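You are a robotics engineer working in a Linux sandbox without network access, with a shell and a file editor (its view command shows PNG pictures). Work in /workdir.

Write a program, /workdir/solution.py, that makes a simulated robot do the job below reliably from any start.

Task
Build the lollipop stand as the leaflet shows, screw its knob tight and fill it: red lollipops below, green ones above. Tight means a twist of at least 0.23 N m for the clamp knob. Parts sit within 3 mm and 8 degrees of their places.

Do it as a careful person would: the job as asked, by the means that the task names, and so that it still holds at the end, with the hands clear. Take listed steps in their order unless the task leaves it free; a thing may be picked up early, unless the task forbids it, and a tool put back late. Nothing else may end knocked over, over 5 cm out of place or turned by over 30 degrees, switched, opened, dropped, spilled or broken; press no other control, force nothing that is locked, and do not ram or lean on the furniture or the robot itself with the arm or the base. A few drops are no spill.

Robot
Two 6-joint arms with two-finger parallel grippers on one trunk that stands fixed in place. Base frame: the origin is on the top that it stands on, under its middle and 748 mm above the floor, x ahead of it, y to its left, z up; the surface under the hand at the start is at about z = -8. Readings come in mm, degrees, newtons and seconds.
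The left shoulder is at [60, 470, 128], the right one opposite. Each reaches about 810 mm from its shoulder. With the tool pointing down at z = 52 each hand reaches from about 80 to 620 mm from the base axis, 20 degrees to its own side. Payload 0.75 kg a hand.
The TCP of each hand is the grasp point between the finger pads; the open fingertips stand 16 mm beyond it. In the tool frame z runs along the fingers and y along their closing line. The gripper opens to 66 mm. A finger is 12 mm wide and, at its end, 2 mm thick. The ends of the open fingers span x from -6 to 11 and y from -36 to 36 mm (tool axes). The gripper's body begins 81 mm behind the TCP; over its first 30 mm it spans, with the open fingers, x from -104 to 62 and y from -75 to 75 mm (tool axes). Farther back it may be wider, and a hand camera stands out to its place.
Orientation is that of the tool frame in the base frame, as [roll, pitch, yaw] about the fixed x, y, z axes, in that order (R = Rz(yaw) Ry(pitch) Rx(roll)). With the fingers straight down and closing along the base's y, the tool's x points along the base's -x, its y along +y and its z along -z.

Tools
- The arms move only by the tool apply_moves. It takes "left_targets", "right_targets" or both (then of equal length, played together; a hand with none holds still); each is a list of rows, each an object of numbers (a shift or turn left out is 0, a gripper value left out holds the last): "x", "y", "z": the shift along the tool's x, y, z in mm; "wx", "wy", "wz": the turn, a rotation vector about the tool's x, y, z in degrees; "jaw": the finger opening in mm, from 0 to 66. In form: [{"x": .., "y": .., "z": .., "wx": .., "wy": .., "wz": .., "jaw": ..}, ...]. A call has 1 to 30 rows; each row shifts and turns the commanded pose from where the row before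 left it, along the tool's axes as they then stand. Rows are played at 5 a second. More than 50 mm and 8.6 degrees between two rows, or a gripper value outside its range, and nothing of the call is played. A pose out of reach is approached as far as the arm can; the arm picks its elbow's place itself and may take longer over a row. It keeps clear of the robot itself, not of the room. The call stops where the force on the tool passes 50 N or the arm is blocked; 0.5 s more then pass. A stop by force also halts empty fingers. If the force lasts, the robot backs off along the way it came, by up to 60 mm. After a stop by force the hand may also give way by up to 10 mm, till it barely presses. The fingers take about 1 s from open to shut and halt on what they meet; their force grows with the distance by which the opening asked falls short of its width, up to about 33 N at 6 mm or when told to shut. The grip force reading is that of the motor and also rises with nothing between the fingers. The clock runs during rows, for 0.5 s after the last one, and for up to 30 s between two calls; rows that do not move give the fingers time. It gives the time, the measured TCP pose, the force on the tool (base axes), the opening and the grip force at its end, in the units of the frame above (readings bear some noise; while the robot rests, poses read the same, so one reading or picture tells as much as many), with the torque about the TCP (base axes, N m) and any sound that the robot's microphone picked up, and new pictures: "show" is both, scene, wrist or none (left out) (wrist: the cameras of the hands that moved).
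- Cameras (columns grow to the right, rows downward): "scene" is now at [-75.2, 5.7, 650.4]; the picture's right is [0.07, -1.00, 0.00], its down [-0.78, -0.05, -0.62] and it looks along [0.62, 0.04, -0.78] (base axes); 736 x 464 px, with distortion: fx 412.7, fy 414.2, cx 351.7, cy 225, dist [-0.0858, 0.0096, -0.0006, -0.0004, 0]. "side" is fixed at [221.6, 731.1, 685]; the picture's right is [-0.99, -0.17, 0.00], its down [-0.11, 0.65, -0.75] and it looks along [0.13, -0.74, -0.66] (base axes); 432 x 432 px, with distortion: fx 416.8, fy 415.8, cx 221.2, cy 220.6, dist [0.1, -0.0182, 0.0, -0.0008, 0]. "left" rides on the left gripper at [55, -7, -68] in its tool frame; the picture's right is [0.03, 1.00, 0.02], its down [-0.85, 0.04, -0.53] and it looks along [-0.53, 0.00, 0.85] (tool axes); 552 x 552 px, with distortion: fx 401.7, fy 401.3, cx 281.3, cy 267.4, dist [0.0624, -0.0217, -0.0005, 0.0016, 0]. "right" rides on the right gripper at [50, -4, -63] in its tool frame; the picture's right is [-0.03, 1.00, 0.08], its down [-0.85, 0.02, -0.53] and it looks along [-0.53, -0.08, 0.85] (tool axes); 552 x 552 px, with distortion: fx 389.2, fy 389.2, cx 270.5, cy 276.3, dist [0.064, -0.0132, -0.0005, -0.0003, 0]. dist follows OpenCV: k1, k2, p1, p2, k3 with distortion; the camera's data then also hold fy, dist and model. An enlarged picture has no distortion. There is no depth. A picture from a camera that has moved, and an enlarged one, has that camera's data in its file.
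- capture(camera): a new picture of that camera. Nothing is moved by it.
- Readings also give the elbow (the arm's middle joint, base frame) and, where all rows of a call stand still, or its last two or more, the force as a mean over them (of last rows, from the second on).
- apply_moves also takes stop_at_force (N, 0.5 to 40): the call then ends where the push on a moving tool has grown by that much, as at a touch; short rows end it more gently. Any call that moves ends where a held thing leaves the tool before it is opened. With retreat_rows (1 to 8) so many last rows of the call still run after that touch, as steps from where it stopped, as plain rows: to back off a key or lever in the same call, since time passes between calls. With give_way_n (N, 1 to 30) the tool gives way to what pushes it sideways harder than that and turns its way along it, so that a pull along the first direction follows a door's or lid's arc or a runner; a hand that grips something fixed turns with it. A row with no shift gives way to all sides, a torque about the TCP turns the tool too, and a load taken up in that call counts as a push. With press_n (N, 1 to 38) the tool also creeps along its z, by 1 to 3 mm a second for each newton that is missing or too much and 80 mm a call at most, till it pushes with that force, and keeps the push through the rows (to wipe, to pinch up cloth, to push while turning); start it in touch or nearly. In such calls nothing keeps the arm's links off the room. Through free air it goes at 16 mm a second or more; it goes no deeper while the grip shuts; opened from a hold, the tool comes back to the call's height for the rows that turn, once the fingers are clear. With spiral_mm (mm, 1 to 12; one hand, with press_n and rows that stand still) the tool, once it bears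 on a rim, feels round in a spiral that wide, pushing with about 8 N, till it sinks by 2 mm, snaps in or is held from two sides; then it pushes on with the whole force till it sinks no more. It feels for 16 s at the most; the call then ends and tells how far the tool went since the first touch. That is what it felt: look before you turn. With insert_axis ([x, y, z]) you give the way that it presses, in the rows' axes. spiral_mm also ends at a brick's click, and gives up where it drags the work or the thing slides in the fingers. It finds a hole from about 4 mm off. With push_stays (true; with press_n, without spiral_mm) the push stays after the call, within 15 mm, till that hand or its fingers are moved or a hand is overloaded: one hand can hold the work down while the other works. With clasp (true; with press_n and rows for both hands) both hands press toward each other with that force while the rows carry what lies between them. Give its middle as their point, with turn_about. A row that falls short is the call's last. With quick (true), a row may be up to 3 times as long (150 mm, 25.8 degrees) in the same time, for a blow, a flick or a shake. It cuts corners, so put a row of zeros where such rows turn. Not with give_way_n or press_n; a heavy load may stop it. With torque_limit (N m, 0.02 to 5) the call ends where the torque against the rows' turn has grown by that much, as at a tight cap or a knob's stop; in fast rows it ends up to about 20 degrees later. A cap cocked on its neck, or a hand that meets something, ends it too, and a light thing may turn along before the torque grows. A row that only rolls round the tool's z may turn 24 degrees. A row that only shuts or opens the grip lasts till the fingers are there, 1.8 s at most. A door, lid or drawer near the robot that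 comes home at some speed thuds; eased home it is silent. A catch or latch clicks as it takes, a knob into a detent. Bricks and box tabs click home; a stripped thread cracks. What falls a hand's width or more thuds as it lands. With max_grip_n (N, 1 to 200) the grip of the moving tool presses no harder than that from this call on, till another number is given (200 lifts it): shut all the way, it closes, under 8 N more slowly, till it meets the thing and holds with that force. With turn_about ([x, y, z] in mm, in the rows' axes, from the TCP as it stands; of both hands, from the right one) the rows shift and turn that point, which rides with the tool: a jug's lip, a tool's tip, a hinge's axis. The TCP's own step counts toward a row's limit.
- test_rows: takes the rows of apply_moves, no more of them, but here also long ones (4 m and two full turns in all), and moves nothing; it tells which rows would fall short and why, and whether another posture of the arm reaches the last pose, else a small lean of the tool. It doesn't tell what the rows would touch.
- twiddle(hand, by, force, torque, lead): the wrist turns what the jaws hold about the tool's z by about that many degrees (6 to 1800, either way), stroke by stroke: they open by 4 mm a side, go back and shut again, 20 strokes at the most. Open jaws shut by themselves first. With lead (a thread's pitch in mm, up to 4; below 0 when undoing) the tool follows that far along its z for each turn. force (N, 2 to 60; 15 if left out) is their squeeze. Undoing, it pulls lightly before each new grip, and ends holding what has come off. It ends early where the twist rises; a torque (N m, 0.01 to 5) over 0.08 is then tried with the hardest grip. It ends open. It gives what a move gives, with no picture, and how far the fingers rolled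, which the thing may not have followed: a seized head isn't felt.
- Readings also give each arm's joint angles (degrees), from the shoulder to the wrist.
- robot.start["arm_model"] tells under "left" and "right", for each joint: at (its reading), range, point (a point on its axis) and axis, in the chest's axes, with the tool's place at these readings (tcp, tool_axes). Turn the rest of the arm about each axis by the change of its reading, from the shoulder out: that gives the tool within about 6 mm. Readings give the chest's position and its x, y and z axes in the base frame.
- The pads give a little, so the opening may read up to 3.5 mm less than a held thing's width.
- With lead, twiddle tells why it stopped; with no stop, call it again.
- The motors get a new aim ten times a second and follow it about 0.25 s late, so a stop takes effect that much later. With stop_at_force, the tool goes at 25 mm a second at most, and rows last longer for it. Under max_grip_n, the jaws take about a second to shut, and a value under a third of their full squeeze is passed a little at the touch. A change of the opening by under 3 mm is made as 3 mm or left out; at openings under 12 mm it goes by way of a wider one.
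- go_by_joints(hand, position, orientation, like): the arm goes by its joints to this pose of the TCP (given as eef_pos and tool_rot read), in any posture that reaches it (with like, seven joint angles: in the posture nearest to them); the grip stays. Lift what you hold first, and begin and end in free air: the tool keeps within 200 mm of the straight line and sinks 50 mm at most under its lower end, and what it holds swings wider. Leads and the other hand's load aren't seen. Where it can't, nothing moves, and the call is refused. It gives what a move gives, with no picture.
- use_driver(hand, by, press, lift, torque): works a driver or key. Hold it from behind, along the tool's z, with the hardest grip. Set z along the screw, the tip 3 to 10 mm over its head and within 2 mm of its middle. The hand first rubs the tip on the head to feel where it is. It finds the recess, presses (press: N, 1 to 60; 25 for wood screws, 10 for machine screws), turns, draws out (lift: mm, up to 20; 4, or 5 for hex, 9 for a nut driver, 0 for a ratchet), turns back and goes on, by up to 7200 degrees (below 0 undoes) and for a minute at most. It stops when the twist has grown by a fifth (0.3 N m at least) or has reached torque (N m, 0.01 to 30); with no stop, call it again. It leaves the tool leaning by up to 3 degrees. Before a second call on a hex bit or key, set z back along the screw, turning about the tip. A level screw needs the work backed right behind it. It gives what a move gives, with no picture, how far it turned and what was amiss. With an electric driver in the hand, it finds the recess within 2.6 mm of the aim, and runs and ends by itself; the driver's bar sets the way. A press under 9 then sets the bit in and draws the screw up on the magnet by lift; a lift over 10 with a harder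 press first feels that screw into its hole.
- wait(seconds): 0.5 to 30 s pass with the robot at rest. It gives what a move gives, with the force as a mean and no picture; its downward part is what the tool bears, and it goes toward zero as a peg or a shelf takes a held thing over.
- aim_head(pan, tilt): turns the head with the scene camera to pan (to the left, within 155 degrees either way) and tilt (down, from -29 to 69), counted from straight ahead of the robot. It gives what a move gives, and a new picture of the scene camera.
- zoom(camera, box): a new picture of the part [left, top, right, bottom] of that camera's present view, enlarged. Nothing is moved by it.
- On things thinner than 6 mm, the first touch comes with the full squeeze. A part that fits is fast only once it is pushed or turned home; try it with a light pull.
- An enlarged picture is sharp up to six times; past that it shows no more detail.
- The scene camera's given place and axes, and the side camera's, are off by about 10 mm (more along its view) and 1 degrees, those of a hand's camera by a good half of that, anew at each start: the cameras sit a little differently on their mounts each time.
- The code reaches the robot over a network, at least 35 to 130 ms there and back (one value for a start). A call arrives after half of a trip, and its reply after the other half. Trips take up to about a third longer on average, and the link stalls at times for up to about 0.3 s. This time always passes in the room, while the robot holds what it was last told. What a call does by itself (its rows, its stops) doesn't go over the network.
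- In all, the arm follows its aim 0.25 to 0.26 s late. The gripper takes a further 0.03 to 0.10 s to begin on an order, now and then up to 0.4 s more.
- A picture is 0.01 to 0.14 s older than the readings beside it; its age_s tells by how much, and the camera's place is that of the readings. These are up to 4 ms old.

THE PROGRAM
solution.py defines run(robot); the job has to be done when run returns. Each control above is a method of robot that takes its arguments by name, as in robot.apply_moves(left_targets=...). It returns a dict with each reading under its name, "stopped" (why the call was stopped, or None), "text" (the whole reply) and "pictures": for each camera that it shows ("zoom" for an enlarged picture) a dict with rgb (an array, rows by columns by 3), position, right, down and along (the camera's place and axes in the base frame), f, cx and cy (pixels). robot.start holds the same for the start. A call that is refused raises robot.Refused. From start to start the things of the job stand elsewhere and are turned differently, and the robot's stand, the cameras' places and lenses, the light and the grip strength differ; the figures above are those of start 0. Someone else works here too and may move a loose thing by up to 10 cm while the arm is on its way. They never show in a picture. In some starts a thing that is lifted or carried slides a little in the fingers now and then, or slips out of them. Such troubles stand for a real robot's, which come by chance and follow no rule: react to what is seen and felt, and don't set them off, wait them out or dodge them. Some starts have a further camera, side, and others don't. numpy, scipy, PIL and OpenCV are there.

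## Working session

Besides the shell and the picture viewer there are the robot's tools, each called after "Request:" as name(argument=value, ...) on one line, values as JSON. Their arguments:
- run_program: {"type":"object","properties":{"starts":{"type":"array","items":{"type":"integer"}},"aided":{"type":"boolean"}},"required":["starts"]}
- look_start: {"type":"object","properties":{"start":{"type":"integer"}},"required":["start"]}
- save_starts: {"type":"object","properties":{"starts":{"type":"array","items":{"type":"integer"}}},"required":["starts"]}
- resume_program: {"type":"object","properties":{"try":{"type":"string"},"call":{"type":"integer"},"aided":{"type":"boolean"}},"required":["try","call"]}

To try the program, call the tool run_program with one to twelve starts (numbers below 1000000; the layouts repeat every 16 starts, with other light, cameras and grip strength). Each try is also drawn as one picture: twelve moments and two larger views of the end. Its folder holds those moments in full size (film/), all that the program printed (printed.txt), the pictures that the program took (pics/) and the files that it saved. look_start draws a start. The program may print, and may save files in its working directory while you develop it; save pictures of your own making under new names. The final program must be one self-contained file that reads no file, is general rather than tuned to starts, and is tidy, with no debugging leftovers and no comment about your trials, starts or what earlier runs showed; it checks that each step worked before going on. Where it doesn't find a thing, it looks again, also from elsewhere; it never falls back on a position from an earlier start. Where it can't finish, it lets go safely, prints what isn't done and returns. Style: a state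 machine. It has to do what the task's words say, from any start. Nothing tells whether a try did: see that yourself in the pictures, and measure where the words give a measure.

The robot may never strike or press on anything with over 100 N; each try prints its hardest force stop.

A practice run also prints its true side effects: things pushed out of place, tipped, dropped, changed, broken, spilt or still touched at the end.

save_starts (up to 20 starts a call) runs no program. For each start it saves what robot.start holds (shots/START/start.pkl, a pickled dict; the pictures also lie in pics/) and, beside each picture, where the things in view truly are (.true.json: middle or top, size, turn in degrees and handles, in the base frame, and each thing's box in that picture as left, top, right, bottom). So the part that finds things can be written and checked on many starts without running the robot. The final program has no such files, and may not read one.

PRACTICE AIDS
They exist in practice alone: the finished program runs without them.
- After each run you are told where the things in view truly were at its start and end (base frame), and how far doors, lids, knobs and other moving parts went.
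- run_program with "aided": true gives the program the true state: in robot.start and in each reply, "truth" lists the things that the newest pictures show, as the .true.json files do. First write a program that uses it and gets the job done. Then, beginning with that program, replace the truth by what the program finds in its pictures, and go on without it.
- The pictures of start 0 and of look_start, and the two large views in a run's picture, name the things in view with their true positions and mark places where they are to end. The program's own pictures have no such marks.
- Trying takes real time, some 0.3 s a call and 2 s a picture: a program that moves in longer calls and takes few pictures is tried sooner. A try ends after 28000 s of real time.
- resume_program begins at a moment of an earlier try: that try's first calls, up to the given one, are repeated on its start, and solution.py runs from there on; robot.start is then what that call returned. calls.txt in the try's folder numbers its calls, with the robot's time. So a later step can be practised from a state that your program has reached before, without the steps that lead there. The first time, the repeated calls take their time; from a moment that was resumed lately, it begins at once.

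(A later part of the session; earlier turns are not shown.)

```bash
cd /workdir/dev; wc -l src/*; cat src/00_head.py src/30_arm.py
```

```text
    29 src/00_head.py
   201 src/10_geometry.py
    99 src/20_shapes.py
   236 src/30_arm.py
   120 src/40_pictures.py
   179 src/45_fit.py
   157 src/50_rig.py
   137 src/60_calibration.py
   413 src/70_survey.py
   202 src/80_planner.py
   457 src/90_job.py
  2230 total
"""Builds the lollipop stand, screws its knob tight and fills it with lollipops.

The robot first calibrates its joints and cameras on the lollipop heads.  It then keeps a
model of the table, in which every thing is a few convex solids.  The same solids are fitted
to the pictures, tell what hides what, and keep the arms clear.  The class Job at the end of
the file is the state machine.  Lengths are in mm, angles in radians, poses 4 x 4 matrices.
"""
import copy
import functools
import itertools
import math
from collections import Counter, namedtuple

import cv2
import numpy as np
from numpy.linalg import inv, norm
from scipy.optimize import nnls
from scipy.spatial import ConvexHull
from scipy.spatial.transform import Rotation

DEG = math.pi / 180
X, Y, Z = np.eye(3)
RANDOM = np.random.default_rng(0)


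class Setback(Exception):
    """A step did not work."""


# -------------------------------------------------------------------------------- arms

UPPER_ARM = np.array([59.55, 0, 300])
FOREARM, HAND = 300.0, 199.7
LOWEST = np.array([-120, -75, 20, -170, 14, -170]) * DEG
HIGHEST = np.array([120, 66, 170, 170, 122, 170]) * DEG
PARKED = np.array([0, -25, 90, 0, 100, 0]) * DEG
SAG = np.array([0, 0.145, 0.11, 0.53, 0.16, 1.0]) * DEG     # for each N m of weight
DRAG = np.array([0, 0.085, 0.062, 0.05, 0.06, 0]) * DEG     # by friction, for each N m
PLAY = 0.14 * DEG                                           # by friction, with no weight
FAST, SLOW, GENTLE = 36.0, 9.0, 3.0                         # mm a row


class Arm:
    """One arm.  Its joint angles and poses are the true ones, as far as calibration knows."""

    def __init__(self, robot, side):
        self.robot, self.side = robot, side
        self.nominal = shift([60, 470 if side == "left" else -470, 127.9])
        self.shoulder = self.nominal    # the readings keep to the nominal one
        self.signs = np.array([-1, 1, 1, -1, 1, -1]) if side == "left" else np.ones(6)
        self.error = np.zeros(6)        # true joint angles less those read
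        self.trim = np.zeros(6)         # what the motors have lately fallen short by
        self.command = None             # the pose the motors aim at, where that is known
        self.load = self.hold = None    # the body in the fingers, and its pose in the tool frame
        self.note(robot.start)
        self.lens = Picture(robot.start["pictures"][side])
        self.camera = inv(self.tool) @ self.lens.pose

    def note(self, reply):
        pose = shift(reply[self.side + "_eef_pos"])
        pose[:3, :3] = Rotation.from_euler("xyz", reply[self.side + "_tool_rot"], True).as_matrix()
        self.read = np.delete(reply[self.side + "_joint angles"], 2) * self.signs * DEG
        finer = self.solve(self.shoulder @ inv(self.nominal) @ pose)
        if finer is not None and abs(finer - self.read).max() < DEG:
            self.read = finer
        self.opening = reply[self.side + "_grip_width"]
        self.reply = reply

    @property
    def joints(self):
        return self.read + self.error

    @property
    def tool(self):
        return self.tool_at(self.joints)

    def frames(self, joints):
        """The pose of the link behind each joint."""
        frames, pose = [], self.shoulder
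        steps = (0, 0, UPPER_ARM, FOREARM * Z, 0, 0)
        for step, axis, value in zip(steps, (Z, Y, Y, Z, Y, Z), joints):
            link = turn(axis * value)
            link[:3, 3] = step
            pose = pose @ link
            frames.append(pose)
        return frames

    def tool_at(self, joints):
        return self.frames(joints)[5] @ shift(HAND * Z)

    def solve(self, pose):
        pose = inv(self.shoulder) @ pose
        wrist = pose[:3, 3] - HAND * pose[:3, 2]
        upper, crook = norm(UPPER_ARM), math.atan2(UPPER_ARM[0], UPPER_ARM[2])
        cosine = (wrist @ wrist - upper ** 2 - FOREARM ** 2) / (2 * upper * FOREARM)
        if abs(cosine) > 1:
            return None
        waist, bend = math.atan2(wrist[1], wrist[0]), math.acos(cosine)
        lean = (math.atan2(math.hypot(wrist[0], wrist[1]), wrist[2])
                - math.atan2(FOREARM * math.sin(bend), upper + FOREARM * cosine))
        rest = turn(-Y * (lean + bend)) @ turn(-Z * waist) @ pose
        return np.array([waist, lean - crook, bend + crook, math.atan2(rest[1, 2], rest[0, 2]),
                         math.atan2(math.hypot(rest[0, 2], rest[1, 2]), rest[2, 2]),
                         math.atan2(rest[2, 1], -rest[2, 0])])

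    def leeway(self, joints):
        """How far the nearest joint limit is."""
        return min((joints - self.error - LOWEST).min(), (HIGHEST - joints + self.error).min())

    def reach(self, pose, leeway=0.0):
        """The joint angles for a tool pose, or None."""
        joints = self.solve(pose)
        return None if joints is None or self.leeway(joints) < leeway else joints

    def bodies(self, joints=None, opening=None):
        """The hand, its fingers and camera, the forearm and the upper arm."""
        frames = self.frames(self.joints if joints is None else joints)
        tool = frames[5] @ shift(HAND * Z)
        half = Y * (self.opening if opening is None else opening) / 2
        return [Body("left finger", tool @ shift(half)), Body("right finger", tool @ shift(-half)),
                Body("hand", tool), Body("camera", tool @ self.camera),
                Body("forearm", frames[2]), Body("upper arm", frames[1])]

    def carried(self, joints=None):
        """The load as a list of bodies."""
        tool = self.tool if joints is None else self.tool_at(joints)
        return [self.load.at(tool @ self.hold)] if self.load else []

    def weight(self, joints):
        """The torque of the arm's own weight at each joint, in N m."""
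        frames = self.frames(joints)
        masses = ((1, 0.79, (22, 0, 207)), (2, 0.32, (0, 0, 106)), (3, 0.41, (0, 0, -49)),
                  (4, 0.115, (0, 0, 47)), (5, 0.84, (-17, 0, 102)))
        torques = []
        for joint, (frame, axis) in enumerate(zip(frames, (2, 1, 1, 2, 1, 2))):
            lever = sum(mass * (put(frames[link], np.array(middle)) - frame[:3, 3])
                        for link, mass, middle in masses if link >= joint)
            torques.append(9.81e-3 * (frame[1, axis] * lever[0] - frame[0, axis] * lever[1]))
        return np.array(torques)

    def play(self, rows, **options):
        """Plays rows.  After a stop it is no longer known where the motors aim."""
        for first in range(0, len(rows), 30):
            targets = {self.side + "_targets": rows[first:first + 30]}
            self.note(self.robot.apply_moves(**targets, **options))
            if self.reply["stopped"] or "out of reach" in self.reply["text"]:
                self.command = None
                why = self.reply["stopped"] or "a pose is out of its reach"
                raise Setback(f"the {self.side} arm stopped: {why}")

    def allows(self, path):
        """Whether the robot's own check lets the arm go through the joint angles."""
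        lengths = np.cumsum([0, *norm(np.diff(path, axis=0), axis=1)])
        stations = np.array([np.interp(np.linspace(0, lengths[-1], 30), lengths, column)
                             for column in np.transpose(path)]).T
        rows, _ = rows_through(self.command, [self.aim(joints) for joints in stations])
        reply = self.robot.test_rows(**{self.side + "_targets": rows})
        trace("  oracle", reply["text"][-220:]) if "fall short" in reply["text"] else 0  # DEV
        return "fall short" not in reply["text"]

    def anchor(self):
        """In free air: makes the motors aim at a known pose, where the arm is."""
        self.trim = np.zeros(6)
        aim = self.aim(self.joints)
        pose = self.nominal @ inv(self.shoulder) @ aim
        turns = Rotation.from_matrix(pose[:3, :3]).as_euler("xyz", True)
        self.note(self.robot.go_by_joints(
            hand=self.side, position=pose[:3, 3].tolist(), orientation=turns.tolist(),
            like=np.insert(self.read * self.signs / DEG, 2, 0).tolist()))
        self.command = aim

    def follow(self, path, speed, **options):
        """Goes through the joint angles, leading each joint by its sag and its friction."""
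        dense = np.vstack([np.linspace(a, b, math.ceil(abs(b - a).max() / (3 * DEG)), False)
                           for a, b in zip(path, path[1:])] + [path[-1]])
        poses = [self.tool_at(joints) for joints in dense]
        lengths = [max(norm(b[:3, 3] - a[:3, 3]), 230 * norm(b[:3, :3] - a[:3, :3]), 250 * swing)
                   for a, b, swing in zip(poses, poses[1:], abs(np.diff(dense, axis=0)).max(1))]
        lengths = np.cumsum([0] + lengths)
        count = math.ceil(lengths[-1] / speed) + 2
        strides = np.cumsum([min(k + 1, count - k, 3) for k in range(count)])
        stations = np.array([np.interp(strides / strides[-1] * lengths[-1], lengths, column)
                             for column in dense.T]).T
        ways = np.clip(np.diff(stations, axis=0, prepend=dense[:1]) / (0.01 * DEG), -1, 1)
        known = self.command is not None
        aims = [self.command if known else self.aim(self.joints)]
        for joints, way in zip(stations, ways):
            aims += poses_between(aims[-1], self.aim(joints, way), 48, 8.4 * DEG)
        rows, aim = rows_through(aims[0], aims[1:])
        self.play(rows + [{"x": 0}], **options)
        self.command = aim if known else None

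    def aim(self, joints, way=0):
        """The pose that the motors must aim at for the joints to get there, each going its way."""
        weight = self.weight(joints)
        lead = self.trim - SAG * weight + (PLAY + DRAG * abs(weight)) * way
        return self.tool_at(joints - self.error + lead)

    def line(self, start, goal, leeway=-3 * DEG):
        """Joint angles along the straight way between two tool poses, or None."""
        path = [self.reach(pose, leeway) for pose in (start, *poses_between(start, goal, 8, 4 * DEG))]
        if any(joints is None for joints in path) or abs(np.diff(path, axis=0)).max() > 25 * DEG:
            return None
        return path

    def slide(self, goal, speed=SLOW, **options):
        """Goes straight to a tool pose."""
        path = self.line(self.tool, goal)
        if path is None:
            raise Setback(f"the {self.side} arm cannot go straight there")
        self.follow(path, speed, **options)
        return path[-1]

    def settle(self, goal, speed=SLOW):
        """Goes straight to a tool pose in free air, and learns what it falls short by."""
        wanted = self.slide(goal, speed)
        self.trim = np.clip(self.trim + 0.7 * (wanted - self.joints), -1.5 * DEG, 1.5 * DEG)

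    def arrive(self, goal, back, tolerance):
        """Comes to a tool pose from the way back, and again till it meets it."""
        self.settle(shift(10 * back) @ goal)
        for limit in (tolerance, tolerance, 1.5 * tolerance, 3.5):
            self.settle(goal, GENTLE)
            miss = self.tool[:3, 3] - goal[:3, 3]
            trace("  arrive", miss, turn_of(self.tool @ inv(goal)) / DEG)  # DEV
            if norm(miss - 0.5 * (miss @ back) * back) < limit:
                return
            self.slide(shift(8 * back) @ goal)
        raise Setback(f"the {self.side} hand does not get to its place")

    def grip(self, opening, **options):
        self.play([{"jaw": float(np.clip(opening, 0, 66))}], **options)

    def holds(self, width):
        return width - 5 < self.opening < width + 2.5

    def roll(self, turned):
        """Turns the last joint alone."""
        rows, self.command = rows_through(self.command, [self.command @ turn(Z * turned)])
        self.play(rows)

    @property
    def twist(self):
        """The torque against a roll to the right, with the wrist's own friction, in N m."""
        return -self.tool_at(self.read)[:3, 2] @ self.reply[self.side + "_ft_torque"]


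def poses_between(start, goal, stride, swing):
    """Poses along the straight way after the start, no farther apart than stride and swing."""
    step = np.r_[goal[:3, 3] - start[:3, 3], turn_of(goal @ inv(start))]
    count = math.ceil(max(norm(step[:3]) / stride, norm(step[3:]) / swing, 1))
    return [nudged(start, step * (k + 1) / count) for k in range(count)]


def rows_through(aim, poses):
    """Rows from the aim through the poses, rounded as the robot rounds them, and their end."""
    rows = []
    for pose in poses:
        move = inv(aim) @ pose
        step, swing = move[:3, 3].round(1), (turn_of(move) / DEG).round(2)
        aim = aim @ shift(step) @ turn(swing * DEG)
        rows.append(dict(zip(("x", "y", "z", "wx", "wy", "wz"), np.r_[step, swing].tolist())))
    return rows, aim
```

```bash
cd /workdir/dev; cat src/90_job.py
```

```text
# ------------------------------------------------------------------------ state machine

ORDER = ["foot", *STACK, *["red"] * 4, *["green"] * 4]      # the leaflet's steps
ROUNDS = 16     # rounds of looking and trying that one step may take
SQUEEZE = 1     # N for a lollipop, which a few newtons may dent
STROKE = 300 * DEG      # by which the knob is turned with one grip
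TIGHT = 0.23    # N m that the task asks for


def lower_end(thing):
    return thing.outward(-STICK * Z) if thing.kind in LOLLIPOPS else thing.place


def off_seat(thing, seat):
    """How far the thing's lower end is from where it belongs."""
    return lower_end(thing) - lower_end(thing.at(seated(seat)))


def is_home(thing, seat):
    miss, rest = off_seat(thing, seat), THREAD if thing.kind == "knob" else 0
    return norm(miss[:2]) < 4 and miss[2] < rest + 4 and angle(thing.axis, Z) < 9 * DEG


def aligned(pose, seat, kind):
    """The thing's pose brought to the seat by the least turn."""
    goal = seated(seat)
    spin = turn_of(inv(goal) @ swung(pose, goal[:3, 2]))[2]
    if kind in SOCKETS:
        spin = round(spin / (90 * DEG)) * 90 * DEG
    return goal @ turn(Z * spin)


class Job:
    """Each state is a method that does its step, checks it and returns the next state."""

    def __init__(self, robot):
        self.robot, self.rig = robot, Rig(robot)
        self.survey = Survey(self.rig)
        self.calibrated = self.tight = False
        self.rounds = Counter()                 # for each step
        self.thing, self.seats = None, []       # what is being handled, and where it belongs
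        self.take = self.leave = None           # the moves planned for it
        self.tries = 0                          # to mount it as it is held
        self.twists = []                        # as read while the knob turned freely
        self.twist = 0.0                        # what the knob has borne
        self.jammed = False                     # whether the knob has got stiff too high up

    def run(self):
        state = self.calibrate
        state = getattr(self, getattr(self, "resume", "calibrate"))  # DEV
        while state:
            self.resume = state.__name__; trace("STATE", self.resume); snapshot(self); checkpoint(self)  # DEV
            try:
                state = state()
            except (Setback, self.robot.Refused) as trouble:
                print(f"Setback in {state.__name__}: {trouble}")
                trace("SETBACK", trouble)  # DEV
                state = self.recover if self.may_go_on() else self.give_up

    def missing(self):
        built = Counter(part.kind for part in self.survey.stand)
        return list((Counter(ORDER) - built).elements())

    def may_go_on(self):
        step = len(self.missing()), self.tight
        self.rounds[step] += 1
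        return self.rounds[step] <= ROUNDS

    # The states.

    def calibrate(self):
        """Raises the arms, and finds out where they and the cameras truly are."""
        rig = self.rig
        for arm in rig.arms:
            arm.anchor()
            raised = np.r_[arm.joints[0], PARKED[1:5], arm.joints[5]]
            arm.follow([arm.joints, raised], FAST)
            arm.follow([raised, PARKED], FAST)
        rig.things = [Body("headroom", np.eye(4))]
        calibration = Calibration(rig)
        calibration.find_marks()
        for arm in rig.arms:
            calibration.tour(arm)
        calibration.solve()
        rig.things = []
        self.survey.find_leaflet(calibration.album)
        self.calibrated = True
        return self.look

    def look(self):
        """Brings the model of the table up to date."""
        self.rig.park()
        self.survey.update()
        return self.choose if self.may_go_on() else self.give_up

    def choose(self):
        """Picks the thing for the next step."""
        survey = self.survey
        if self.leave and self.arm.load:
            return self.replan
        if survey.built("knob") and not self.tight:
            return self.steady
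        if not self.missing():
            return self.finish
        self.thing = min(survey.loose(self.missing()[0]), default=None,
                         key=lambda thing: survey.visits(thing) + len(survey.burdens(thing)))
        return self.inspect if self.thing else self.search

    def search(self):
        """Looks from elsewhere for a thing that the head does not see."""
        kind = self.missing()[0]
        if not self.survey.search(kind):
            raise Setback(f"no {kind} is to be found")
        return self.choose

    def inspect(self):
        """Takes a close look at the chosen thing."""
        self.thing = self.survey.inspect(self.thing)
        if self.thing is None:
            return self.look
        if self.thing.kind == "foot":
            self.survey.stand.append(self.thing)
            return self.choose
        return self.plan

    def plan(self):
        """Plans the thing's moves, or turns to another one that must first get out of its way."""
        survey, thing = self.survey, self.thing
        self.seats = free_seats(thing.kind, survey.stand) if thing.kind == self.missing()[0] else []
        in_the_way = [other for other in survey.burdens(thing) if survey.visits(other) < 4]
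        if not in_the_way:
            if plan := Planner(self.rig, thing, self.seats).plan():
                self.take, self.leave = plan
                return self.pick
            in_the_way = [other for other in survey.near(Crowd([thing]), [*STACK, *LOLLIPOPS], 30)
                          if other is not thing and survey.visits(other) < 2]
        if not in_the_way:
            raise Setback(f"no hand can take the {thing.kind} where it lies")
        self.thing = min(in_the_way, key=survey.visits)
        return self.inspect

    def pick(self):
        """Takes the thing and lifts it."""
        thing, take, arm = self.thing, self.take, self.take.grasp.arm
        arm.hold = self.close_on(thing, take)
        arm.load, self.tries = thing, 0
        self.survey.forget(thing)
        gripped = arm.tool
        for step in take.site.way:
            arm.slide(shift(step) @ gripped)
        return self.aim if self.leave.site.seat else self.lay

    def replan(self):
        """Finds a new way to mount what is held or, failing that, to lay it down."""
        self.rig.travel(self.rig.other(self.arm), PARKED)
        planner = Planner(self.rig, self.thing, self.seats)
        grasp = self.leave.grasp._replace(hold=self.arm.hold)
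        self.tries += 1
        leave = (self.tries < 4 and planner.mount(grasp)) or planner.lay(grasp)
        if leave is None:
            raise Setback(f"there is no place to lay the {self.thing.kind} down")
        self.leave = leave
        return self.aim if leave.site.seat else self.lay

    def lay(self):
        """Lays the load on the table."""
        leave, arm = self.leave, self.arm
        tool = leave.site.pose @ inv(arm.hold)
        self.rig.travel(arm, arm.reach(shift(leave.site.way[-1]) @ leave.tool))
        arm.settle(shift(10 * Z) @ tool)
        arm.slide(tool, GENTLE)
        self.let_go()
        return self.look

    def aim(self):
        """Holds the load over its seat, and measures from two sides how it sits in the fingers."""
        rig, arm, leave = self.rig, self.arm, self.leave
        rig.travel(arm, arm.reach(shift(leave.site.way[-1]) @ leave.tool))
        arm.hold = inv(arm.tool) @ self.measured(arm.carried()[0]).pose
        as_planned = norm(turn_of(self.seated_tool() @ inv(leave.tool))) < 7 * DEG
        return self.insert if as_planned else self.replan

    def insert(self):
        """Lowers the load to its seat, and checks that it is there before it is let go."""
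        arm, seat = self.arm, self.leave.site.seat
        for _ in range(3):
            arm.arrive(shift((seat.depth + 5) * Z) @ self.seated_tool(), Z, 0.7)
            held = arm.carried()[0]
            pictures = self.survey.on_stand(self.glance(), held)
            found, share = fit(held, pictures, self.survey.around(), 0.7, 0.5)
            trace("glance", found.place - held.place, turn_of(found.pose @ inv(held.pose)) / DEG, share, "off", off_seat(found, seat))  # DEV
            if share < 0.35:
                return self.again("has slid in the fingers")
            arm.hold = inv(arm.tool) @ found.pose
            if norm(off_seat(found, seat)[:2]) < 0.8:
                break
        tool = self.seated_tool()
        rest = THREAD * self.thing.scale if self.thing.kind == "knob" else 0
        for height in np.linspace(seat.depth, rest - 2, math.ceil(seat.depth / 10) + 1)[1:]:
            goal = shift(height * Z) @ tool
            arm.slide(goal, GENTLE)
            trace("down", height, arm.tool[:3, 3] - goal[:3, 3], turn_of(arm.tool @ inv(tool)) / DEG, arm.reply[arm.side + "_force"], arm.opening)  # DEV
            if not self.work_in(goal, 3.5 + max(rest - height, 0)):
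                break
        found = self.measured(arm.carried()[0])
        arm.hold = inv(arm.tool) @ found.pose
        trace("seated", off_seat(found, seat), found.axis)  # DEV
        return self.release if is_home(found, seat) else self.again("did not go home")

    def release(self):
        """Lets go of the load at its seat."""
        self.let_go()
        return self.verify

    def verify(self):
        """Checks that the thing stays in its seat with the hand off it."""
        thing, seat = self.thing, self.leave.site.seat
        thing.pose = self.measured(thing).pose
        trace("mounted", thing.kind, off_seat(thing, seat), thing.axis)  # DEV
        if not is_home(thing, seat):
            site = Site(thing.pose, [(seat.depth + HOVER - off_seat(thing, seat)[2]) * Z])
            _, plan, _ = Planner(self.rig, thing, self.seats).options(site)
            if plan is None or not self.may_go_on():
                raise Setback(f"the {thing.kind} does not sit in its place")
            self.take, self.leave = plan
            return self.pick
        if thing.kind in STACK:
            thing.pose = aligned(thing.pose, seat, thing.kind)
        self.survey.stand.append(thing)
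        return self.look

    def steady(self):
        """Holds the stand by a socket, so that it cannot turn along with the knob."""
        tier, knob = (self.survey.built(kind)[0] for kind in ("large tier", "knob"))
        ghosts = [Body("turning hand", knob.pose), *self.arm.bodies(self.over_knob(0))[4:]]
        move = Planner(self.rig, tier, more=ghosts).steadying(self.rig.other(self.arm))
        if move is None:
            raise Setback("the free hand cannot hold the stand")
        self.close_on(tier, move)
        self.twists = []
        return self.unscrew if self.jammed else self.screw

    def unscrew(self):
        """Turns a jammed knob back by one stroke."""
        self.grip_knob(STROKE / 2)
        for _ in range(20):
            self.arm.roll(-STROKE / 20)
        self.jammed = False
        return self.screw

    def screw(self):
        """Turns the knob by one stroke, or till the twist rises."""
        arm = self.arm
        self.grip_knob(-STROKE / 2)
        while arm.joints[5] < STROKE / 2:
            arm.roll(STROKE / 20)
            self.twists.append(arm.twist)
            if arm.twist > min(np.median(self.twists), 0.1) + 0.15:
                trace("stiff", np.array(self.twists[-20:]))  # DEV
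                return self.tighten
        trace("stroke", np.array(self.twists[-20:]), arm.tool[:3, 3], arm.reply[arm.side + "_force"], self.rig.other(arm).tool[:3, 3])  # DEV
        if len(self.twists) > 12 * 20:
            raise Setback("the knob turns without getting tight")
        return self.screw

    def tighten(self):
        """Turns the knob on in small steps, till the twist stays well over what is asked."""
        arm, twists = self.arm, [0, 0, 0]
        friction = np.clip(np.median(self.twists), 0, 0.1)
        self.grip_knob(-STROKE / 4)
        while len(twists) < 30 and min(twists[-3:]) < 1.6 * TIGHT and twists[-1] < 2.5 * TIGHT:
            arm.roll((3 if twists[-1] < 1.6 * TIGHT else 1) * DEG)
            twists.append(arm.twist - friction)
            self.rig.other(arm).note(arm.reply); trace("twist", twists[-1], arm.joints[5] / DEG, arm.tool[:3, 3], arm.reply[arm.side + "_force"], self.rig.other(arm).tool[:3, 3], arm.reply[self.rig.other(arm).side + "_force"])  # DEV
        arm.roll(-4 * DEG)
        self.twist = max(map(min, zip(twists, twists[1:], twists[2:])))
        return self.check_knob if self.twist > 1.2 * TIGHT else self.screw

    def check_knob(self):
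        """Lets go of the stand, and checks that the knob has come down on the small tier."""
        self.open_up(self.arm)
        self.open_up(self.rig.other(self.arm))
        knob = self.survey.built("knob")[0]
        gap = off_seat(self.measured(knob), self.leave.site.seat)[2]
        trace("knob gap", gap, self.twist, len(self.twists))  # DEV
        self.jammed = gap > 3
        if self.jammed:
            raise Setback("the knob is stiff before it is down")
        print(f"The knob is tight with a twist of {self.twist:.2f} N m.")
        self.tight = True
        return self.look

    def recover(self):
        """After a setback: finds out whether the load is still held, and frees the hands."""
        if not self.calibrated:
            return self.calibrate
        if self.leave and self.arm.load and not self.arm.holds(self.leave.grasp.width):
            print(f"The {self.thing.kind} has slipped out of the fingers.")
            seat, lost = self.leave.site.seat, self.arm.carried()[0]
            if seat and norm(off_seat(lost, seat)[:2]) < 5:
                self.arm.hold = inv(self.arm.tool) @ aligned(lost.pose, seat, lost.kind)
                return self.release
            self.arm.load = None
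        self.free_hands()
        return self.look

    def finish(self):
        """The job is done, and the arms are parked."""
        print("The stand is built, tight and filled.")

    def give_up(self):
        """Lays down what is held, draws the hands back and tells what is not done."""
        self.seats = []
        for _ in range(4):
            try:
                self.free_hands()
                if self.leave and self.arm.load:
                    self.replan()
                    self.lay()
                self.rig.park()
                break
            except (Setback, self.robot.Refused) as trouble:
                print(f"Setback in clearing the hands: {trouble}")
        print("Not done:", ", ".join(self.missing() + ["tightening the knob"] * (not self.tight)))

    # What the states share.

    @property
    def arm(self):
        return self.leave.grasp.arm

    def close_on(self, thing, move):
        """Grips the thing if it is still there.  Gives its pose in the tool frame."""
        rig, (arm, hold, width, _) = self.rig, move.grasp
        rig.tried.append(move.tool)
        rig.travel(rig.other(arm), PARKED)
        arm.grip(move.opening)
        rig.travel(arm, arm.reach(move.tool @ shift(-BACK * Z)))
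        picture = rig.picture(arm)
        found, share = fit(thing.at(move.site.pose), [picture], self.survey.around(thing),
                           (1.5, 1.5, 0), 0)
        trace("pre-grasp", found.place - thing.place, share)  # DEV
        show("pregrasp", [picture], [found])  # DEV
        if share < 0.3:
            raise Setback(f"the {thing.kind} is no longer where it was")
        arm.arrive(found.pose @ inv(hold), -move.tool[:3, 2], 1.0)
        arm.grip(0, max_grip_n=SQUEEZE if thing.kind in LOLLIPOPS else 200)
        trace("grip", arm.opening, width, arm.reply[arm.side + "_finger_force"])  # DEV
        if not arm.holds(width):
            arm.grip(move.opening)
            raise Setback(f"the fingers did not close on the {thing.kind}")
        miss = (inv(arm.tool) @ found.pose @ inv(hold))[:3, 3]
        return shift(miss * (1, 0, 1)) @ hold

    def over_knob(self, height, roll=0.0):
        """The joint angles with which the hand is that far over its grip on the knob."""
        knob = self.survey.built("knob")[0]
        joints = self.arm.solve(knob.pose @ shift((24 + height) * Z) @ turn(Y * math.pi))
        if joints is None:
            raise Setback("the knob is out of reach")
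        return np.r_[joints[:5], roll]

    def grip_knob(self, roll):
        """Takes a new grip on the knob, and bears down on it lightly."""
        rig, arm = self.rig, self.arm
        self.open_up(arm)
        arm.grip(self.leave.opening)
        rig.travel(arm, self.over_knob(35, roll))
        picture = rig.picture(arm)
        if not self.survey.fit_stand([picture], [self.survey.stand[0].pose], 2):
            raise Setback("the stand is no longer where it was")
        show("screw", [picture], self.survey.stand)  # DEV
        arm.arrive(arm.tool_at(self.over_knob(0, roll)), Z, 1.0)
        arm.grip(0, max_grip_n=200)
        if not arm.holds(self.leave.grasp.width):
            raise Setback("the fingers did not close on the knob")
        arm.slide(shift(-4 * Z) @ arm.tool, GENTLE)

    def seated_tool(self):
        """The tool's pose that brings the load to its seat, as it is held now."""
        hold = self.arm.hold
        return aligned(self.leave.tool @ hold, self.leave.site.seat, self.thing.kind) @ inv(hold)

    def scene(self):
        """The middle and the radius of a ball round the stand and a load over it."""
        foot = self.survey.stand[0]
        return foot.outward(105 * Z), 125 * foot.scale

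    def glance(self):
        """Pictures of the stand by the head and by the free hand, from where that is."""
        return [self.rig.close_up(*self.scene(), arm) for arm in (None, self.rig.other(self.arm))]

    def measured(self, thing):
        """The thing at its seat or over it, fitted from two sides against the stand."""
        survey, arm, leave, seat = self.survey, self.arm, self.leave, self.leave.site.seat
        mouth = lower_end(thing.at(seated(seat))) + (seat.depth + 2) * Z
        points = np.vstack([np.linspace(mouth, mouth + 36 * Z, 14),
                            mouth + 12 * np.array([X, Y, -X, -Y]), landmarks(seat.bearer, 6)])
        ghosts = arm.bodies(arm.reach(leave.tool))[2:]
        ghosts += arm.bodies(arm.reach(leave.tool @ shift(-BACK * Z)))[2:]
        pictures = survey.views(self.rig.other(arm), thing, points, self.glance(), self.scene(),
                                (12, 45), ghosts)
        pictures = survey.on_stand(pictures, thing)
        found, share = survey.refit(thing, pictures)
        trace("measured", found.place - thing.place, turn_of(found.pose @ inv(thing.pose)) / DEG if thing.kind not in LOLLIPOPS else found.axis, len(pictures), share)  # DEV
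        show("measured", pictures, [found, *survey.stand])  # DEV
        if share < 0.33:
            survey.forget(thing)
            raise Setback(f"the {thing.kind} is not to be seen at its seat")
        return found

    def work_in(self, goal, lag):
        """Where the load has stuck on its way down, stirs it lightly.  Tells whether it went."""
        arm = self.arm
        for radius in (1.5, 2.5):
            if arm.tool[2, 3] - goal[2, 3] < lag:
                break
            twist = 3 * radius * DEG if self.thing.kind in SOCKETS else 0
            load = goal @ arm.hold
            poses = [nudged(load, np.r_[radius * math.cos(phase), radius * math.sin(phase), 0,
                                        0, 0, twist * math.sin(phase)]) @ inv(arm.hold)
                     for phase in np.arange(0, 361, 45) * DEG]
            path = [arm.reach(pose, -3 * DEG) for pose in (goal, *poses, goal)]
            arm.follow([joints for joints in path if joints is not None], GENTLE)
            trace("stirred", radius, arm.tool[:3, 3] - goal[:3, 3])  # DEV
        return arm.tool[2, 3] - goal[2, 3] < lag

    def again(self, why):
        """Lifts the load off its seat for another try."""
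        print(f"The {self.thing.kind} {why}.")
        seat = self.leave.site.seat
        rise = seat.depth + HOVER - off_seat(self.arm.carried()[0], seat)[2]
        self.arm.slide(shift(rise * Z) @ self.arm.tool)
        return self.replan

    def let_go(self):
        arm = self.arm
        arm.load.pose = arm.carried()[0].pose
        self.rig.things.append(arm.load)
        arm.load = None
        arm.grip(self.leave.opening)
        self.rig.withdraw(arm)

    def open_up(self, arm):
        """Frees a hand that holds on to something or is near things."""
        if not arm.load and arm.reply[arm.side + "_finger_force"] > 3:
            arm.grip(arm.opening + 12)
        self.rig.withdraw(arm)

    def free_hands(self):
        for arm in sorted(self.rig.arms, key=lambda arm: -arm.tool[2, 3]):
            self.open_up(arm)


def run(robot):
    robot = Recorder(robot)  # DEV
    Job(robot).run()
```

```bash
cd /workdir/dev; cat src/80_planner.py src/20_shapes.py; cat t46.py t47.py x_head.py x2.py res.sh res2.sh
```

```text
# ---------------------------------------------------------------------------- planning

BACK = 55.0     # length of the straight way on which open fingers come and go
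HOVER = 20.0    # how far over the post or socket a load is looked at
RESERVE = Body("reserve", np.eye(4))    # round the robot's trunk, which it takes no hand into

# Where on its axis a thing is gripped, how wide it is there, how far beyond the TCP that is, the
# tool's headings and tilts to try as it rests on the table, in degrees, and what the grip costs.
Grip = namedtuple("Grip", "height width bite headings tilts risk", defaults=[0])
GRIPS = {
    "large tier": [Grip(18, 30.2, 8, range(0, 90, 15), (35, 28, 42, 15, 0))],
    "small tier": [Grip(18, 30.2, 7, (45, 30, 60, 0), (0, 15, 30, 42))],
    "sleeve": [Grip(27, 27.0, 5, [0], (0, 15, 30, 45, 60, 90))],
    "knob": [Grip(14, 29.6, 6, [0], (0, 15, 30, 45, 60, 90, 135))],
    **dict.fromkeys(LOLLIPOPS, [
        Grip(0, None, 9, (0, 18, -18, 36, -36), (38, 28, 47, 60, 81, *range(15, -61, -15))),
        Grip(0, None, 11.5, range(-48, 49, 12), range(-70, 111, 15), 0.25),
        Grip(0, None, 11.5, (-62, -55, 55, 62), range(-70, 111, 10), 0.5)]),
}
SOCKET_GRIP = Grip(18, 12.4, 9, (0, 25, -25, 50, -50), (45, 35, 55))

# A grasp is an arm, the thing's pose in its tool frame, and the width between its fingers.
Grasp = namedtuple("Grasp", "arm hold width risk", defaults=[0])
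# A seat is a place in the frame of the part that bears it, and how deep a thing goes in there.
Seat = namedtuple("Seat", "bearer place depth")
# A site is a thing's pose, and the shifts that lead from it into free air.
Site = namedtuple("Site", "pose way seat", defaults=[None])
# A move takes or leaves a thing at a site.
Move = namedtuple("Move", "cost grasp site tool opening")


def grasps(thing, grip, arms, place=0 * Z):
    """The ways to hold the thing with a grip on its axis or at a place beside it."""
    axes = shift(-thing.place) @ thing.pose @ turn(Z * math.atan2(place[1], place[0]))
    if thing.kind in LOLLIPOPS:
        axes = axes @ turn(-Y * LYING)
    for tilt, heading, flip in itertools.product(grip.tilts, grip.headings, (0, math.pi)):
        tool = (shift(thing.outward(place + grip.height * Z)) @ axes @ turn(Z * heading * DEG)
                @ turn(Y * (180 + tilt) * DEG) @ turn(Z * flip) @ shift(-grip.bite * Z))
        hold = inv(tool) @ thing.pose
        width = grip.width or np.ptp(thing.solids[0].corners @ hold[1, :3])
        for arm in arms:
            yield Grasp(arm, hold, width * thing.scale, grip.risk)


def free_seats(kind, stand):
    """Where on the stand a thing of that kind belongs."""
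    if kind in STACK:
        return [Seat(stand[0], STACK[kind] * Z, (POST - STACK[kind]) * stand[0].scale)]
    tier = next(part for part in stand if part.kind == BEARERS[kind])
    seats = [Seat(tier, place + (DISC + STICK) * Z, (SOCKET - DISC) * tier.scale)
             for place in SOCKETS[tier.kind]]
    return [seat for seat in seats
            if all(norm(part.place - seated(seat)[:3, 3]) > HEAD for part in stand)]


def seated(seat):
    return seat.bearer.pose @ shift(seat.place * seat.bearer.scale)


def cheapest(moves):
    return min(filter(None, moves), key=lambda move: move.cost, default=None)


def tightness(room, enough):
    return max(1 - room / enough, 0) ** 2


class Planner:
    """Finds how one thing can be taken, and how it can be brought to a seat or laid down."""

    def __init__(self, rig, thing, seats=(), more=()):
        self.rig, self.thing = rig, thing
        self.others = [other for other in (*rig.room[1:], *rig.things, *more) if other is not thing]
        self.obstacles = {arm: Crowd(self.others + rig.other(arm).bodies(PARKED))
                          for arm in rig.arms}
        self.grasps = [grasp for grip in GRIPS[thing.kind] for grasp in grasps(thing, grip, rig.arms)]
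        self.goals = [Site(seated(seat), [(seat.depth + HOVER) * Z], seat) for seat in seats]
        self.mounts = {}

    def rate(self, grasp, site):
        """The move at the site with that grasp, or None if the arm cannot make it."""
        arm, tool, path = grasp.arm, site.pose @ inv(grasp.hold), []
        if tool[2, 2] > 0:
            return None
        for step in (0 * Z, -BACK * tool[:3, 2], *site.way, site.way[-1] / 2):
            path.append(arm.reach(shift(step) @ tool, 2 * DEG))
            if path[-1] is None or abs(path[-1] - path[0]).max() > 50 * DEG:
                return None
        strain = grasp.risk + 0.7 * tightness(min(map(arm.leeway, path)), 14 * DEG)
        strain += 0.5 * sum(norm((tool - old)[:3] / (0.5, 0.5, 0.5, 12)) < 1 for old in self.rig.tried)
        beneath, moves = Crowd([self.thing.at(site.pose), self.rig.table, RESERVE]), []
        spares = [(18, strain), (9, strain + 0.15)]
        if norm(tool[:2, 3]) < 100:     # fingers that are wide open keep farther from the trunk
            spares.append((62 - grasp.width, strain + 0.2))
        for spare, cost in spares:
            hand = Crowd(arm.bodies(path[0], grasp.width + spare)[:4], -BACK * tool[:3, 2])
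            own = hand.gap(beneath, 3)
            room = hand.gap(self.obstacles[arm], 7) if own > 0.2 else 0
            if room > 0.2:
                cost += 0.4 * tightness(own, 3) + tightness(room, 7)
                moves.append(Move(cost, grasp, site, tool, grasp.width + spare))
            if room == 7:
                break
        if not moves:
            return None
        *limbs, upper_arm = arm.bodies(path[0], grasp.width)
        room = Crowd(limbs[:4]).gap(Crowd([upper_arm]), 7)
        for a, b in zip([0 * Z, *site.way], site.way):
            swept = Crowd([limb.at(shift(a) @ limb.pose) for limb in limbs], b - a)
            room = swept.gap(self.obstacles[arm], room)
        move = cheapest(moves)
        return move._replace(cost=move.cost + tightness(room, 7)) if room > 0.2 else None

    def best(self, grasp, sites):
        """The cheapest move at any of the sites, with the thing turned about its axis at will."""
        best, spins = None, range(0, 360, 90 if self.thing.kind in SOCKETS else 15)
        for spin, site in itertools.product(spins, sites):
            turned = site._replace(pose=site.pose @ turn(Z * spin * DEG))
            best = cheapest([best, self.rate(grasp, turned)])
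            if best and best.cost < 0.05:
                break
        return best

    def mount(self, grasp):
        """The move that brings the thing to a seat with that grasp, or None."""
        screws = self.thing.kind != "knob" or grasp.hold[2, 2] < -0.999
        if id(grasp) not in self.mounts:
            self.mounts[id(grasp)] = self.best(grasp, self.goals) if screws else None
        return self.mounts[id(grasp)]

    def options(self, site):
        """The moves that take the thing at the site, and the cheapest pair that mounts it."""
        takes, best, least = [], None, math.inf
        for grasp in self.grasps:
            if least < 0.25 or any(take.cost < 1.5 * grasp.risk for take in takes):
                break
            if take := self.best(grasp, [site]):
                takes.append(take)
                mount = take.cost < least and self.mount(grasp)
                if mount and take.cost + mount.cost < least:
                    best, least = (take, mount), take.cost + mount.cost
        return sorted(takes, key=lambda take: take.cost), best, least

    def steadying(self, arm):
        """The move by which the arm holds the thing, a tier, by a socket, or None."""
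        return cheapest(self.rate(grasp, Site(self.thing.pose, [0 * Z]))
                        for place in SOCKETS[self.thing.kind]
                        for grasp in grasps(self.thing, SOCKET_GRIP, [arm], place))

    def way_out(self):
        """Straight up, or first out from under whatever is not to be moved."""
        fixed = Crowd([other for other in self.others if other.kind not in LOLLIPOPS])
        for length, heading in itertools.product((0, 15, 30, 45, 60, 80), range(0, 360, 30)):
            aside = put(turn(Z * heading * DEG), length * X)
            raised = self.thing.at(shift(aside + 6 * Z) @ self.thing.pose)
            if Crowd([raised], 45 * Z).gap(fixed, 5) > (4 if length else 0.01):
                return [aside + Z, aside + 50 * Z] if length else [50 * Z]
        return [50 * Z]

    def spots(self, slant=0, count=400):
        """Sites on the table with free room round them, first near its middle.

        A lollipop may be off its lying pose by up to that slant, and then topples a little."""
        others, kind = Crowd(self.others), self.thing.kind
        for ease in np.linspace(0, 1, count):
            tip = 0 if self.thing.axis[2] > -0.5 else 90 * DEG
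            if kind in LOLLIPOPS:
                tip = LYING + slant * RANDOM.uniform(-0.5, 1)
            place = [250, 0, 0] + RANDOM.uniform(-1, 1, 3) * (130 + 40 * ease, 200 + 200 * ease, 0)
            pose = turn(Z * RANDOM.uniform(0, 2 * math.pi)) @ turn(Y * tip)
            body = resting(self.thing.at(shift(place) @ pose), self.rig.level + 1.5)
            room = 55 - 35 * ease
            if Crowd([body], 200 * Z).gap(others, room) >= room:
                yield Site(body.pose, [40 * Z])

    def lay(self, grasp):
        """A move that lays the thing down as it is held, or None."""
        sites = itertools.chain(*(self.spots(slant * DEG, 200) for slant in (0, 30, 80)))
        return cheapest(itertools.islice(filter(None, (self.best(grasp, [site]) for site in sites)), 6))

    def plan(self):
        """A move that takes the thing and one that mounts it or lays it down better, or None."""
        takes, direct, cost = self.options(Site(self.thing.pose, self.way_out()))
        best, least, tried = direct, cost - 0.5, 0
        for site in self.spots():
            if not takes or least < takes[0].cost + 0.3 + 0.05 * tried:
                break
            for take in (takes[0], takes[RANDOM.integers(len(takes))]):
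                if lay := self.best(take.grasp, [site]):
                    onward = min(self.options(site)[2], 3) if self.goals else 0
                    if take.cost + lay.cost + onward < least:
                        best, least = (take, lay), take.cost + lay.cost + onward
                    tried += 1
                    break
            tried += 0.25
        if takes and not best and (lay := self.lay(takes[0].grasp)):
            best = takes[0], lay
        trace("plan", self.thing.kind, "takes", len(takes), "direct", cost, "tried", tried, *([*[(m.grasp.arm.side, round(m.cost, 2), m.site.pose[:3, 3].round(), m.tool[:3, 2]) for m in best], "axis", best[0].grasp.hold[:3, 2], "width", best[0].grasp.width, "way", *best[0].site.way] if best else []))  # DEV
        return best


# ------------------------------------------------------------------------------ shapes

HEAD = 12.0             # radius of a lollipop's head
STICK = 69.5            # from the middle of the head to the end of the stick
LYING = 81 * DEG        # how far a lollipop is tipped when it lies on the table
DISC = 4.3              # thickness of a tier's disc
HUB = 26.8              # height of a tier's hub, and of the knob
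SOCKET = 25.5           # height of a socket's mouth over the tier's underside
COLLAR = 38.6           # height of the foot's collar, on which the large tier rests
SLEEVE = 40.6           # height of the sleeve
THREAD = 6.5            # how far the knob is screwed down
POST = 148.0            # height of the foot with its post and stud
SOCKETS = {"large tier": [63.4 * unit(x * X + y * Y) for x in (-1, 1) for y in (-1, 1)],
           "small tier": [35.4 * way for way in (X, Y, -X, -Y)]}
STACK = {"large tier": COLLAR, "sleeve": COLLAR + HUB, "small tier": COLLAR + HUB + SLEEVE,
         "knob": COLLAR + 2 * HUB + SLEEVE}
BEARERS = {"red": "large tier", "green": "small tier"}


def hole(radius, height, sides, at=(0, 0)):
    """The dark mouth of a hole, which shows in pictures but takes up no room."""
    return lathe([(radius, height - 0.05), (radius, height + 0.05)], sides, "hole", at)


def tier_shape(kind, radius, colour):
    solids = [lathe([(radius, 0), (radius, DISC)], 48, colour),
              lathe([(15.1, DISC), (15.1, HUB)], 24, colour), hole(8.5, HUB, 4), hole(8.5, 0, 4)]
    for place in SOCKETS[kind]:
        solids += [lathe([(6.2, DISC), (6.2, SOCKET)], 14, colour, place),
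                   hole(4.3, SOCKET, 10, place)]
    return solids


def lollipop_shape(colour):
    return [lathe([(4.7, 11.4), (10, 7), (HEAD, 0), (10.5, -6.2), (2.3, -15)], 14, colour),
            lathe([(2.3, -15), (5.4, -21)], 8, colour),
            lathe([(1.7, -STICK), (1.7, -21)], 10, "white")]


def head_shape(colour):
    arc = np.arange(12, 180, 26) * DEG
    return [lathe(1.02 * HEAD * np.c_[np.sin(arc), np.cos(arc)], 14, colour)]


def finger_shape(side):
    def section(z, xs, ys):
        return [(x, side * y, z) for x in xs for y in ys]
    knuckle = section(-25, (-23, 16), (2.5, 22))
    return [Solid(section(16, (-4.5, 6.5), (0, 2)) + knuckle, margin=0.8),
            Solid(knuckle + section(-50, (-31, 26), (4, 29)) + section(-72, (-25, 20), (6, 29)),
                  margin=1.5)]


SHAPES = {
    "foot": [lathe([(61.5, 0), (61.5, 9.5), (12.8, 21.5)], 48, "red"),
             lathe([(12.8, 21.5), (12.8, COLLAR)], 20, "red"),
             lathe([(8.1, COLLAR), (8.1, 126), (4.6, 130.5)], 4, "metal"),
             lathe([(3.7, 130.5), (3.7, POST - 1)], 10, "metal")],
    "large tier": tier_shape("large tier", 75.0, "yellow"),
    "small tier": tier_shape("small tier", 45.0, "blue"),
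    "sleeve": [lathe([(13.5, 0), (13.5, SLEEVE)], 24, "white"),
               hole(8.8, 0, 16), hole(8.8, SLEEVE, 16)],
    "knob": [lathe([(14.8, 0), (14.8, 21.7), (11.8, HUB)], 24, "black"), hole(4.2, 0, 10)],
    "red": lollipop_shape("red"),
    "green": lollipop_shape("green"),
    "red head": head_shape("red"),
    "green head": head_shape("green"),
    "holder": [box((-101, 101), (-21, 21), (0, 13), "wood")]
    + [lathe([(6.6, 13), (6.6, 35.7)], 12, "white", (x, 0)) for x in (-81, -27, 27, 81)],
    "leaflet": [prism([(0, 4.7), (2.5, 3), (152.5, 263), (150, 264.7)], 210, "white", 2),
                prism([(1, 0), (194, 0), (194, 3), (1, 3)], 210),
                prism([(3, 0), (194, 0), (150, 255)], 130)],
    "table": [box((-300, 1000), (-900, 900), (-50, 0))],
    "headroom": [box((-300, 1000), (-900, 900), (0, 190)), box((450, 1000), (-900, 900), (0, 350))],
    "room": [lathe([(51, -20), (51, 0)], 20), lathe([(46, 0), (46, 40), (38, 56)], 20),
             prism([(-32, 0), (32, 0), (18, 70), (-46, 70)], 32, margin=5),
             prism([(-46, 70), (18, 70), (-88, 600), (-152, 600)], 32, margin=20),
             box((-200, -60), (-60, 60), (640, 760), margin=50),
             box((790, 900), (-900, 900), (0, 900)), box((-300, 900), (680, 900), (0, 900)),
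             box((-300, 900), (-900, -680), (0, 900))],
    "reserve": [lathe([(57, 0), (57, 45), (45, 66)], 20)],
    "mount": [box((-200, 105), (-105, 105), (-148, -128)),
              Solid([(x, y * side, z) for x, y in ((-200, 102), (56, 102), (102, 56))
                     for side in (-1, 1) for z in (-128, -118)]),
              lathe([(75, -128), (75, -50), (55, 20)], 12, margin=25)],
    "upper arm": [box((-25, 25), (-50, 50), (0, 320), margin=10),
                  box((0, 85), (-50, 50), (275, 325), margin=10)],
    "forearm": [box((-28, 28), (-50, 50), (-25, 200), margin=10),
                lathe([(45, 200), (45, 320)], 8, margin=10)],
    "hand": [box((-35, 27), (-77, 77), (-100, -69), margin=3),
             box((-42, 35), (-35, 35), (-225, -100), margin=5),
             box((-118, -40), (-25, 38), (-140, -92), margin=4)],
    "turning hand": [lathe([(28, 5), (62, 60), (62, 95)], 12), lathe([(85, 85), (128, 110), (128, 250)], 12)],
    "camera": [box((-14, 14), (-14, 14), (-28, 0), margin=3)],
    "left finger": finger_shape(1),
    "right finger": finger_shape(-1),
}


import sys
from lib import *
f,side,lo,hi=sys.argv[1:5]
for n in range(int(lo),int(hi)+1):
    nm,k,r=load_call('/workdir/runs/'+f,n)
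    if isinstance(r,dict) and 'left_grip_width' in r and side+'_targets' in k: print(n,len(k[side+'_targets']),'jaw' in k[side+'_targets'][0] and round(k[side+'_targets'][0]['jaw'],1),r['t'],r[side+'_eef_pos'],r[side+'_grip_width'],r[side+'_finger_force'],r[side+'_force'],r['stopped'] or '',r.get('sound') or '')
"""all lollipop grips: duration, opening, force, fingertip height"""
import glob,re,sys,lib
from lib import *
rows=[]
for f in sorted(sum((glob.glob('/workdir/runs/%s_*'%a) for a in sys.argv[1:]),[])):
    S=[int(s[-8:-4]) for s in sorted(glob.glob(f+'/rec/state*'))]; S=[s for s in S if s>50]
    if not S: continue
    R=lib.Recorder(None,f,S[0]); job=lib.restore(f,S[0]); kind=None
    for l in open(f+'/trace.txt'):
        n=int(l.split()[0][1:])
        if '] plan ' in l: kind=l.split('] plan ')[1].split()[0]
        if '] grip ' in l and kind in LOLLIPOPS:
            width=float(l.split()[-2])
            if width<6: continue
            r0=load_call(f,n-1)[2]; _,k,r=load_call(f,n); r2=load_call(f,n+1)[2]; arm=job.rig.arms['right_targets' in k]; arm.note(r0); s=arm.side
            low=[Crowd([b]).low[:,2].min()-job.rig.level for b in arm.bodies()[:2]]; t0=arm.tool; o0=arm.opening
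            arm.note(r)
            rows.append((r['t']-r0['t'],arm.opening-width,r2[s+'_grip_width']-width,r[s+'_finger_force'],min(low),*(inv(t0)@arm.tool)[:3,3],o0-arm.opening,f.split('/')[-1],n))
rows.sort()
print('dur d_open d_open2 force tip dx dy dz travel')
for r in rows[-32:]: print(' '.join('%5.1f'%x for x in r[:-2]),*r[-2:])
A=np.array([r[:-2] for r in rows]); print(len(A)); print(np.percentile(A,[0,5,25,50,75,95,100],axis=0))
print([ (r[3],round(r[0],1),round(float(r[4]),1)) for r in rows if r[3]>7])
import cv2, numpy as np
def run(robot):
    global t
    def go(row, n=1, **k):
        global t
        r = robot.apply_moves(left_targets=[row] * n, **k)
        print(row, k, round(r["t"] - t, 1), r["left_eef_pos"], r["left_grip_width"], r["left_finger_force"], r["left_force"], r["stopped"] or "")
        t = r["t"]
        return r
    ims = []
    def pic():
        ims.append(robot.zoom(camera="left", box=[150, 100, 410, 360])["pictures"]["zoom"]["rgb"][..., ::-1])
        cv2.imwrite("/workdir/dev/m.png", np.hstack([cv2.resize(i, (400, 400)) for i in ims])) or cv2.imwrite("m.png", np.hstack([cv2.resize(i, (400, 400)) for i in ims]))
    t = robot.start["t"]

SQUEEZE = 1
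def snapshot(obj): pass
def run(robot):
    robot = Recorder(robot); job = Job(robot); sv = job.survey
    job.calibrate(); job.look(); job.choose(); job.inspect()
    for kind in ("red", "green"):
        job.thing = min(sv.loose(kind), key=lambda t: -Crowd([t]).gap(sv.around(t), 50) + 0.1 * norm(t.place - (300, 0, 0)))
        try:
            job.inspect()
            job.take, job.leave = Planner(job.rig, job.thing).plan()
            job.pick()
            arm = job.arm; out = []
            for cap in (1, 1.5, 2, 2.5, 3, 4, 5, 7, 10):
                arm.grip(0, max_grip_n=cap); arm.note(robot.wait(seconds=4))
                out.append("%g: %.1f/%.1f" % (cap, arm.opening - job.take.grasp.width, arm.reply[arm.side + "_finger_force"]))
            print(kind, "%.2f" % abs(arm.hold[1, 2]), "  ".join(out))
            job.lay(); job.look()
        except Setback as e:
            print(kind, e); job.recover(); job.look()
#!/bin/bash
# res.sh FOLDER N [code]
cd /workdir/dev; python3 build.py dev "def run(robot):
    job = resume(robot, '$1', $2)
    $3
    job.run()"
#!/bin/bash
# res2.sh "[(FOLDER, N), ...]" [code]
cd /workdir/dev; python3 build.py dev "def run(robot):
    job = resume_any(robot, $1)
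    $2
    job.run()
$3"
```

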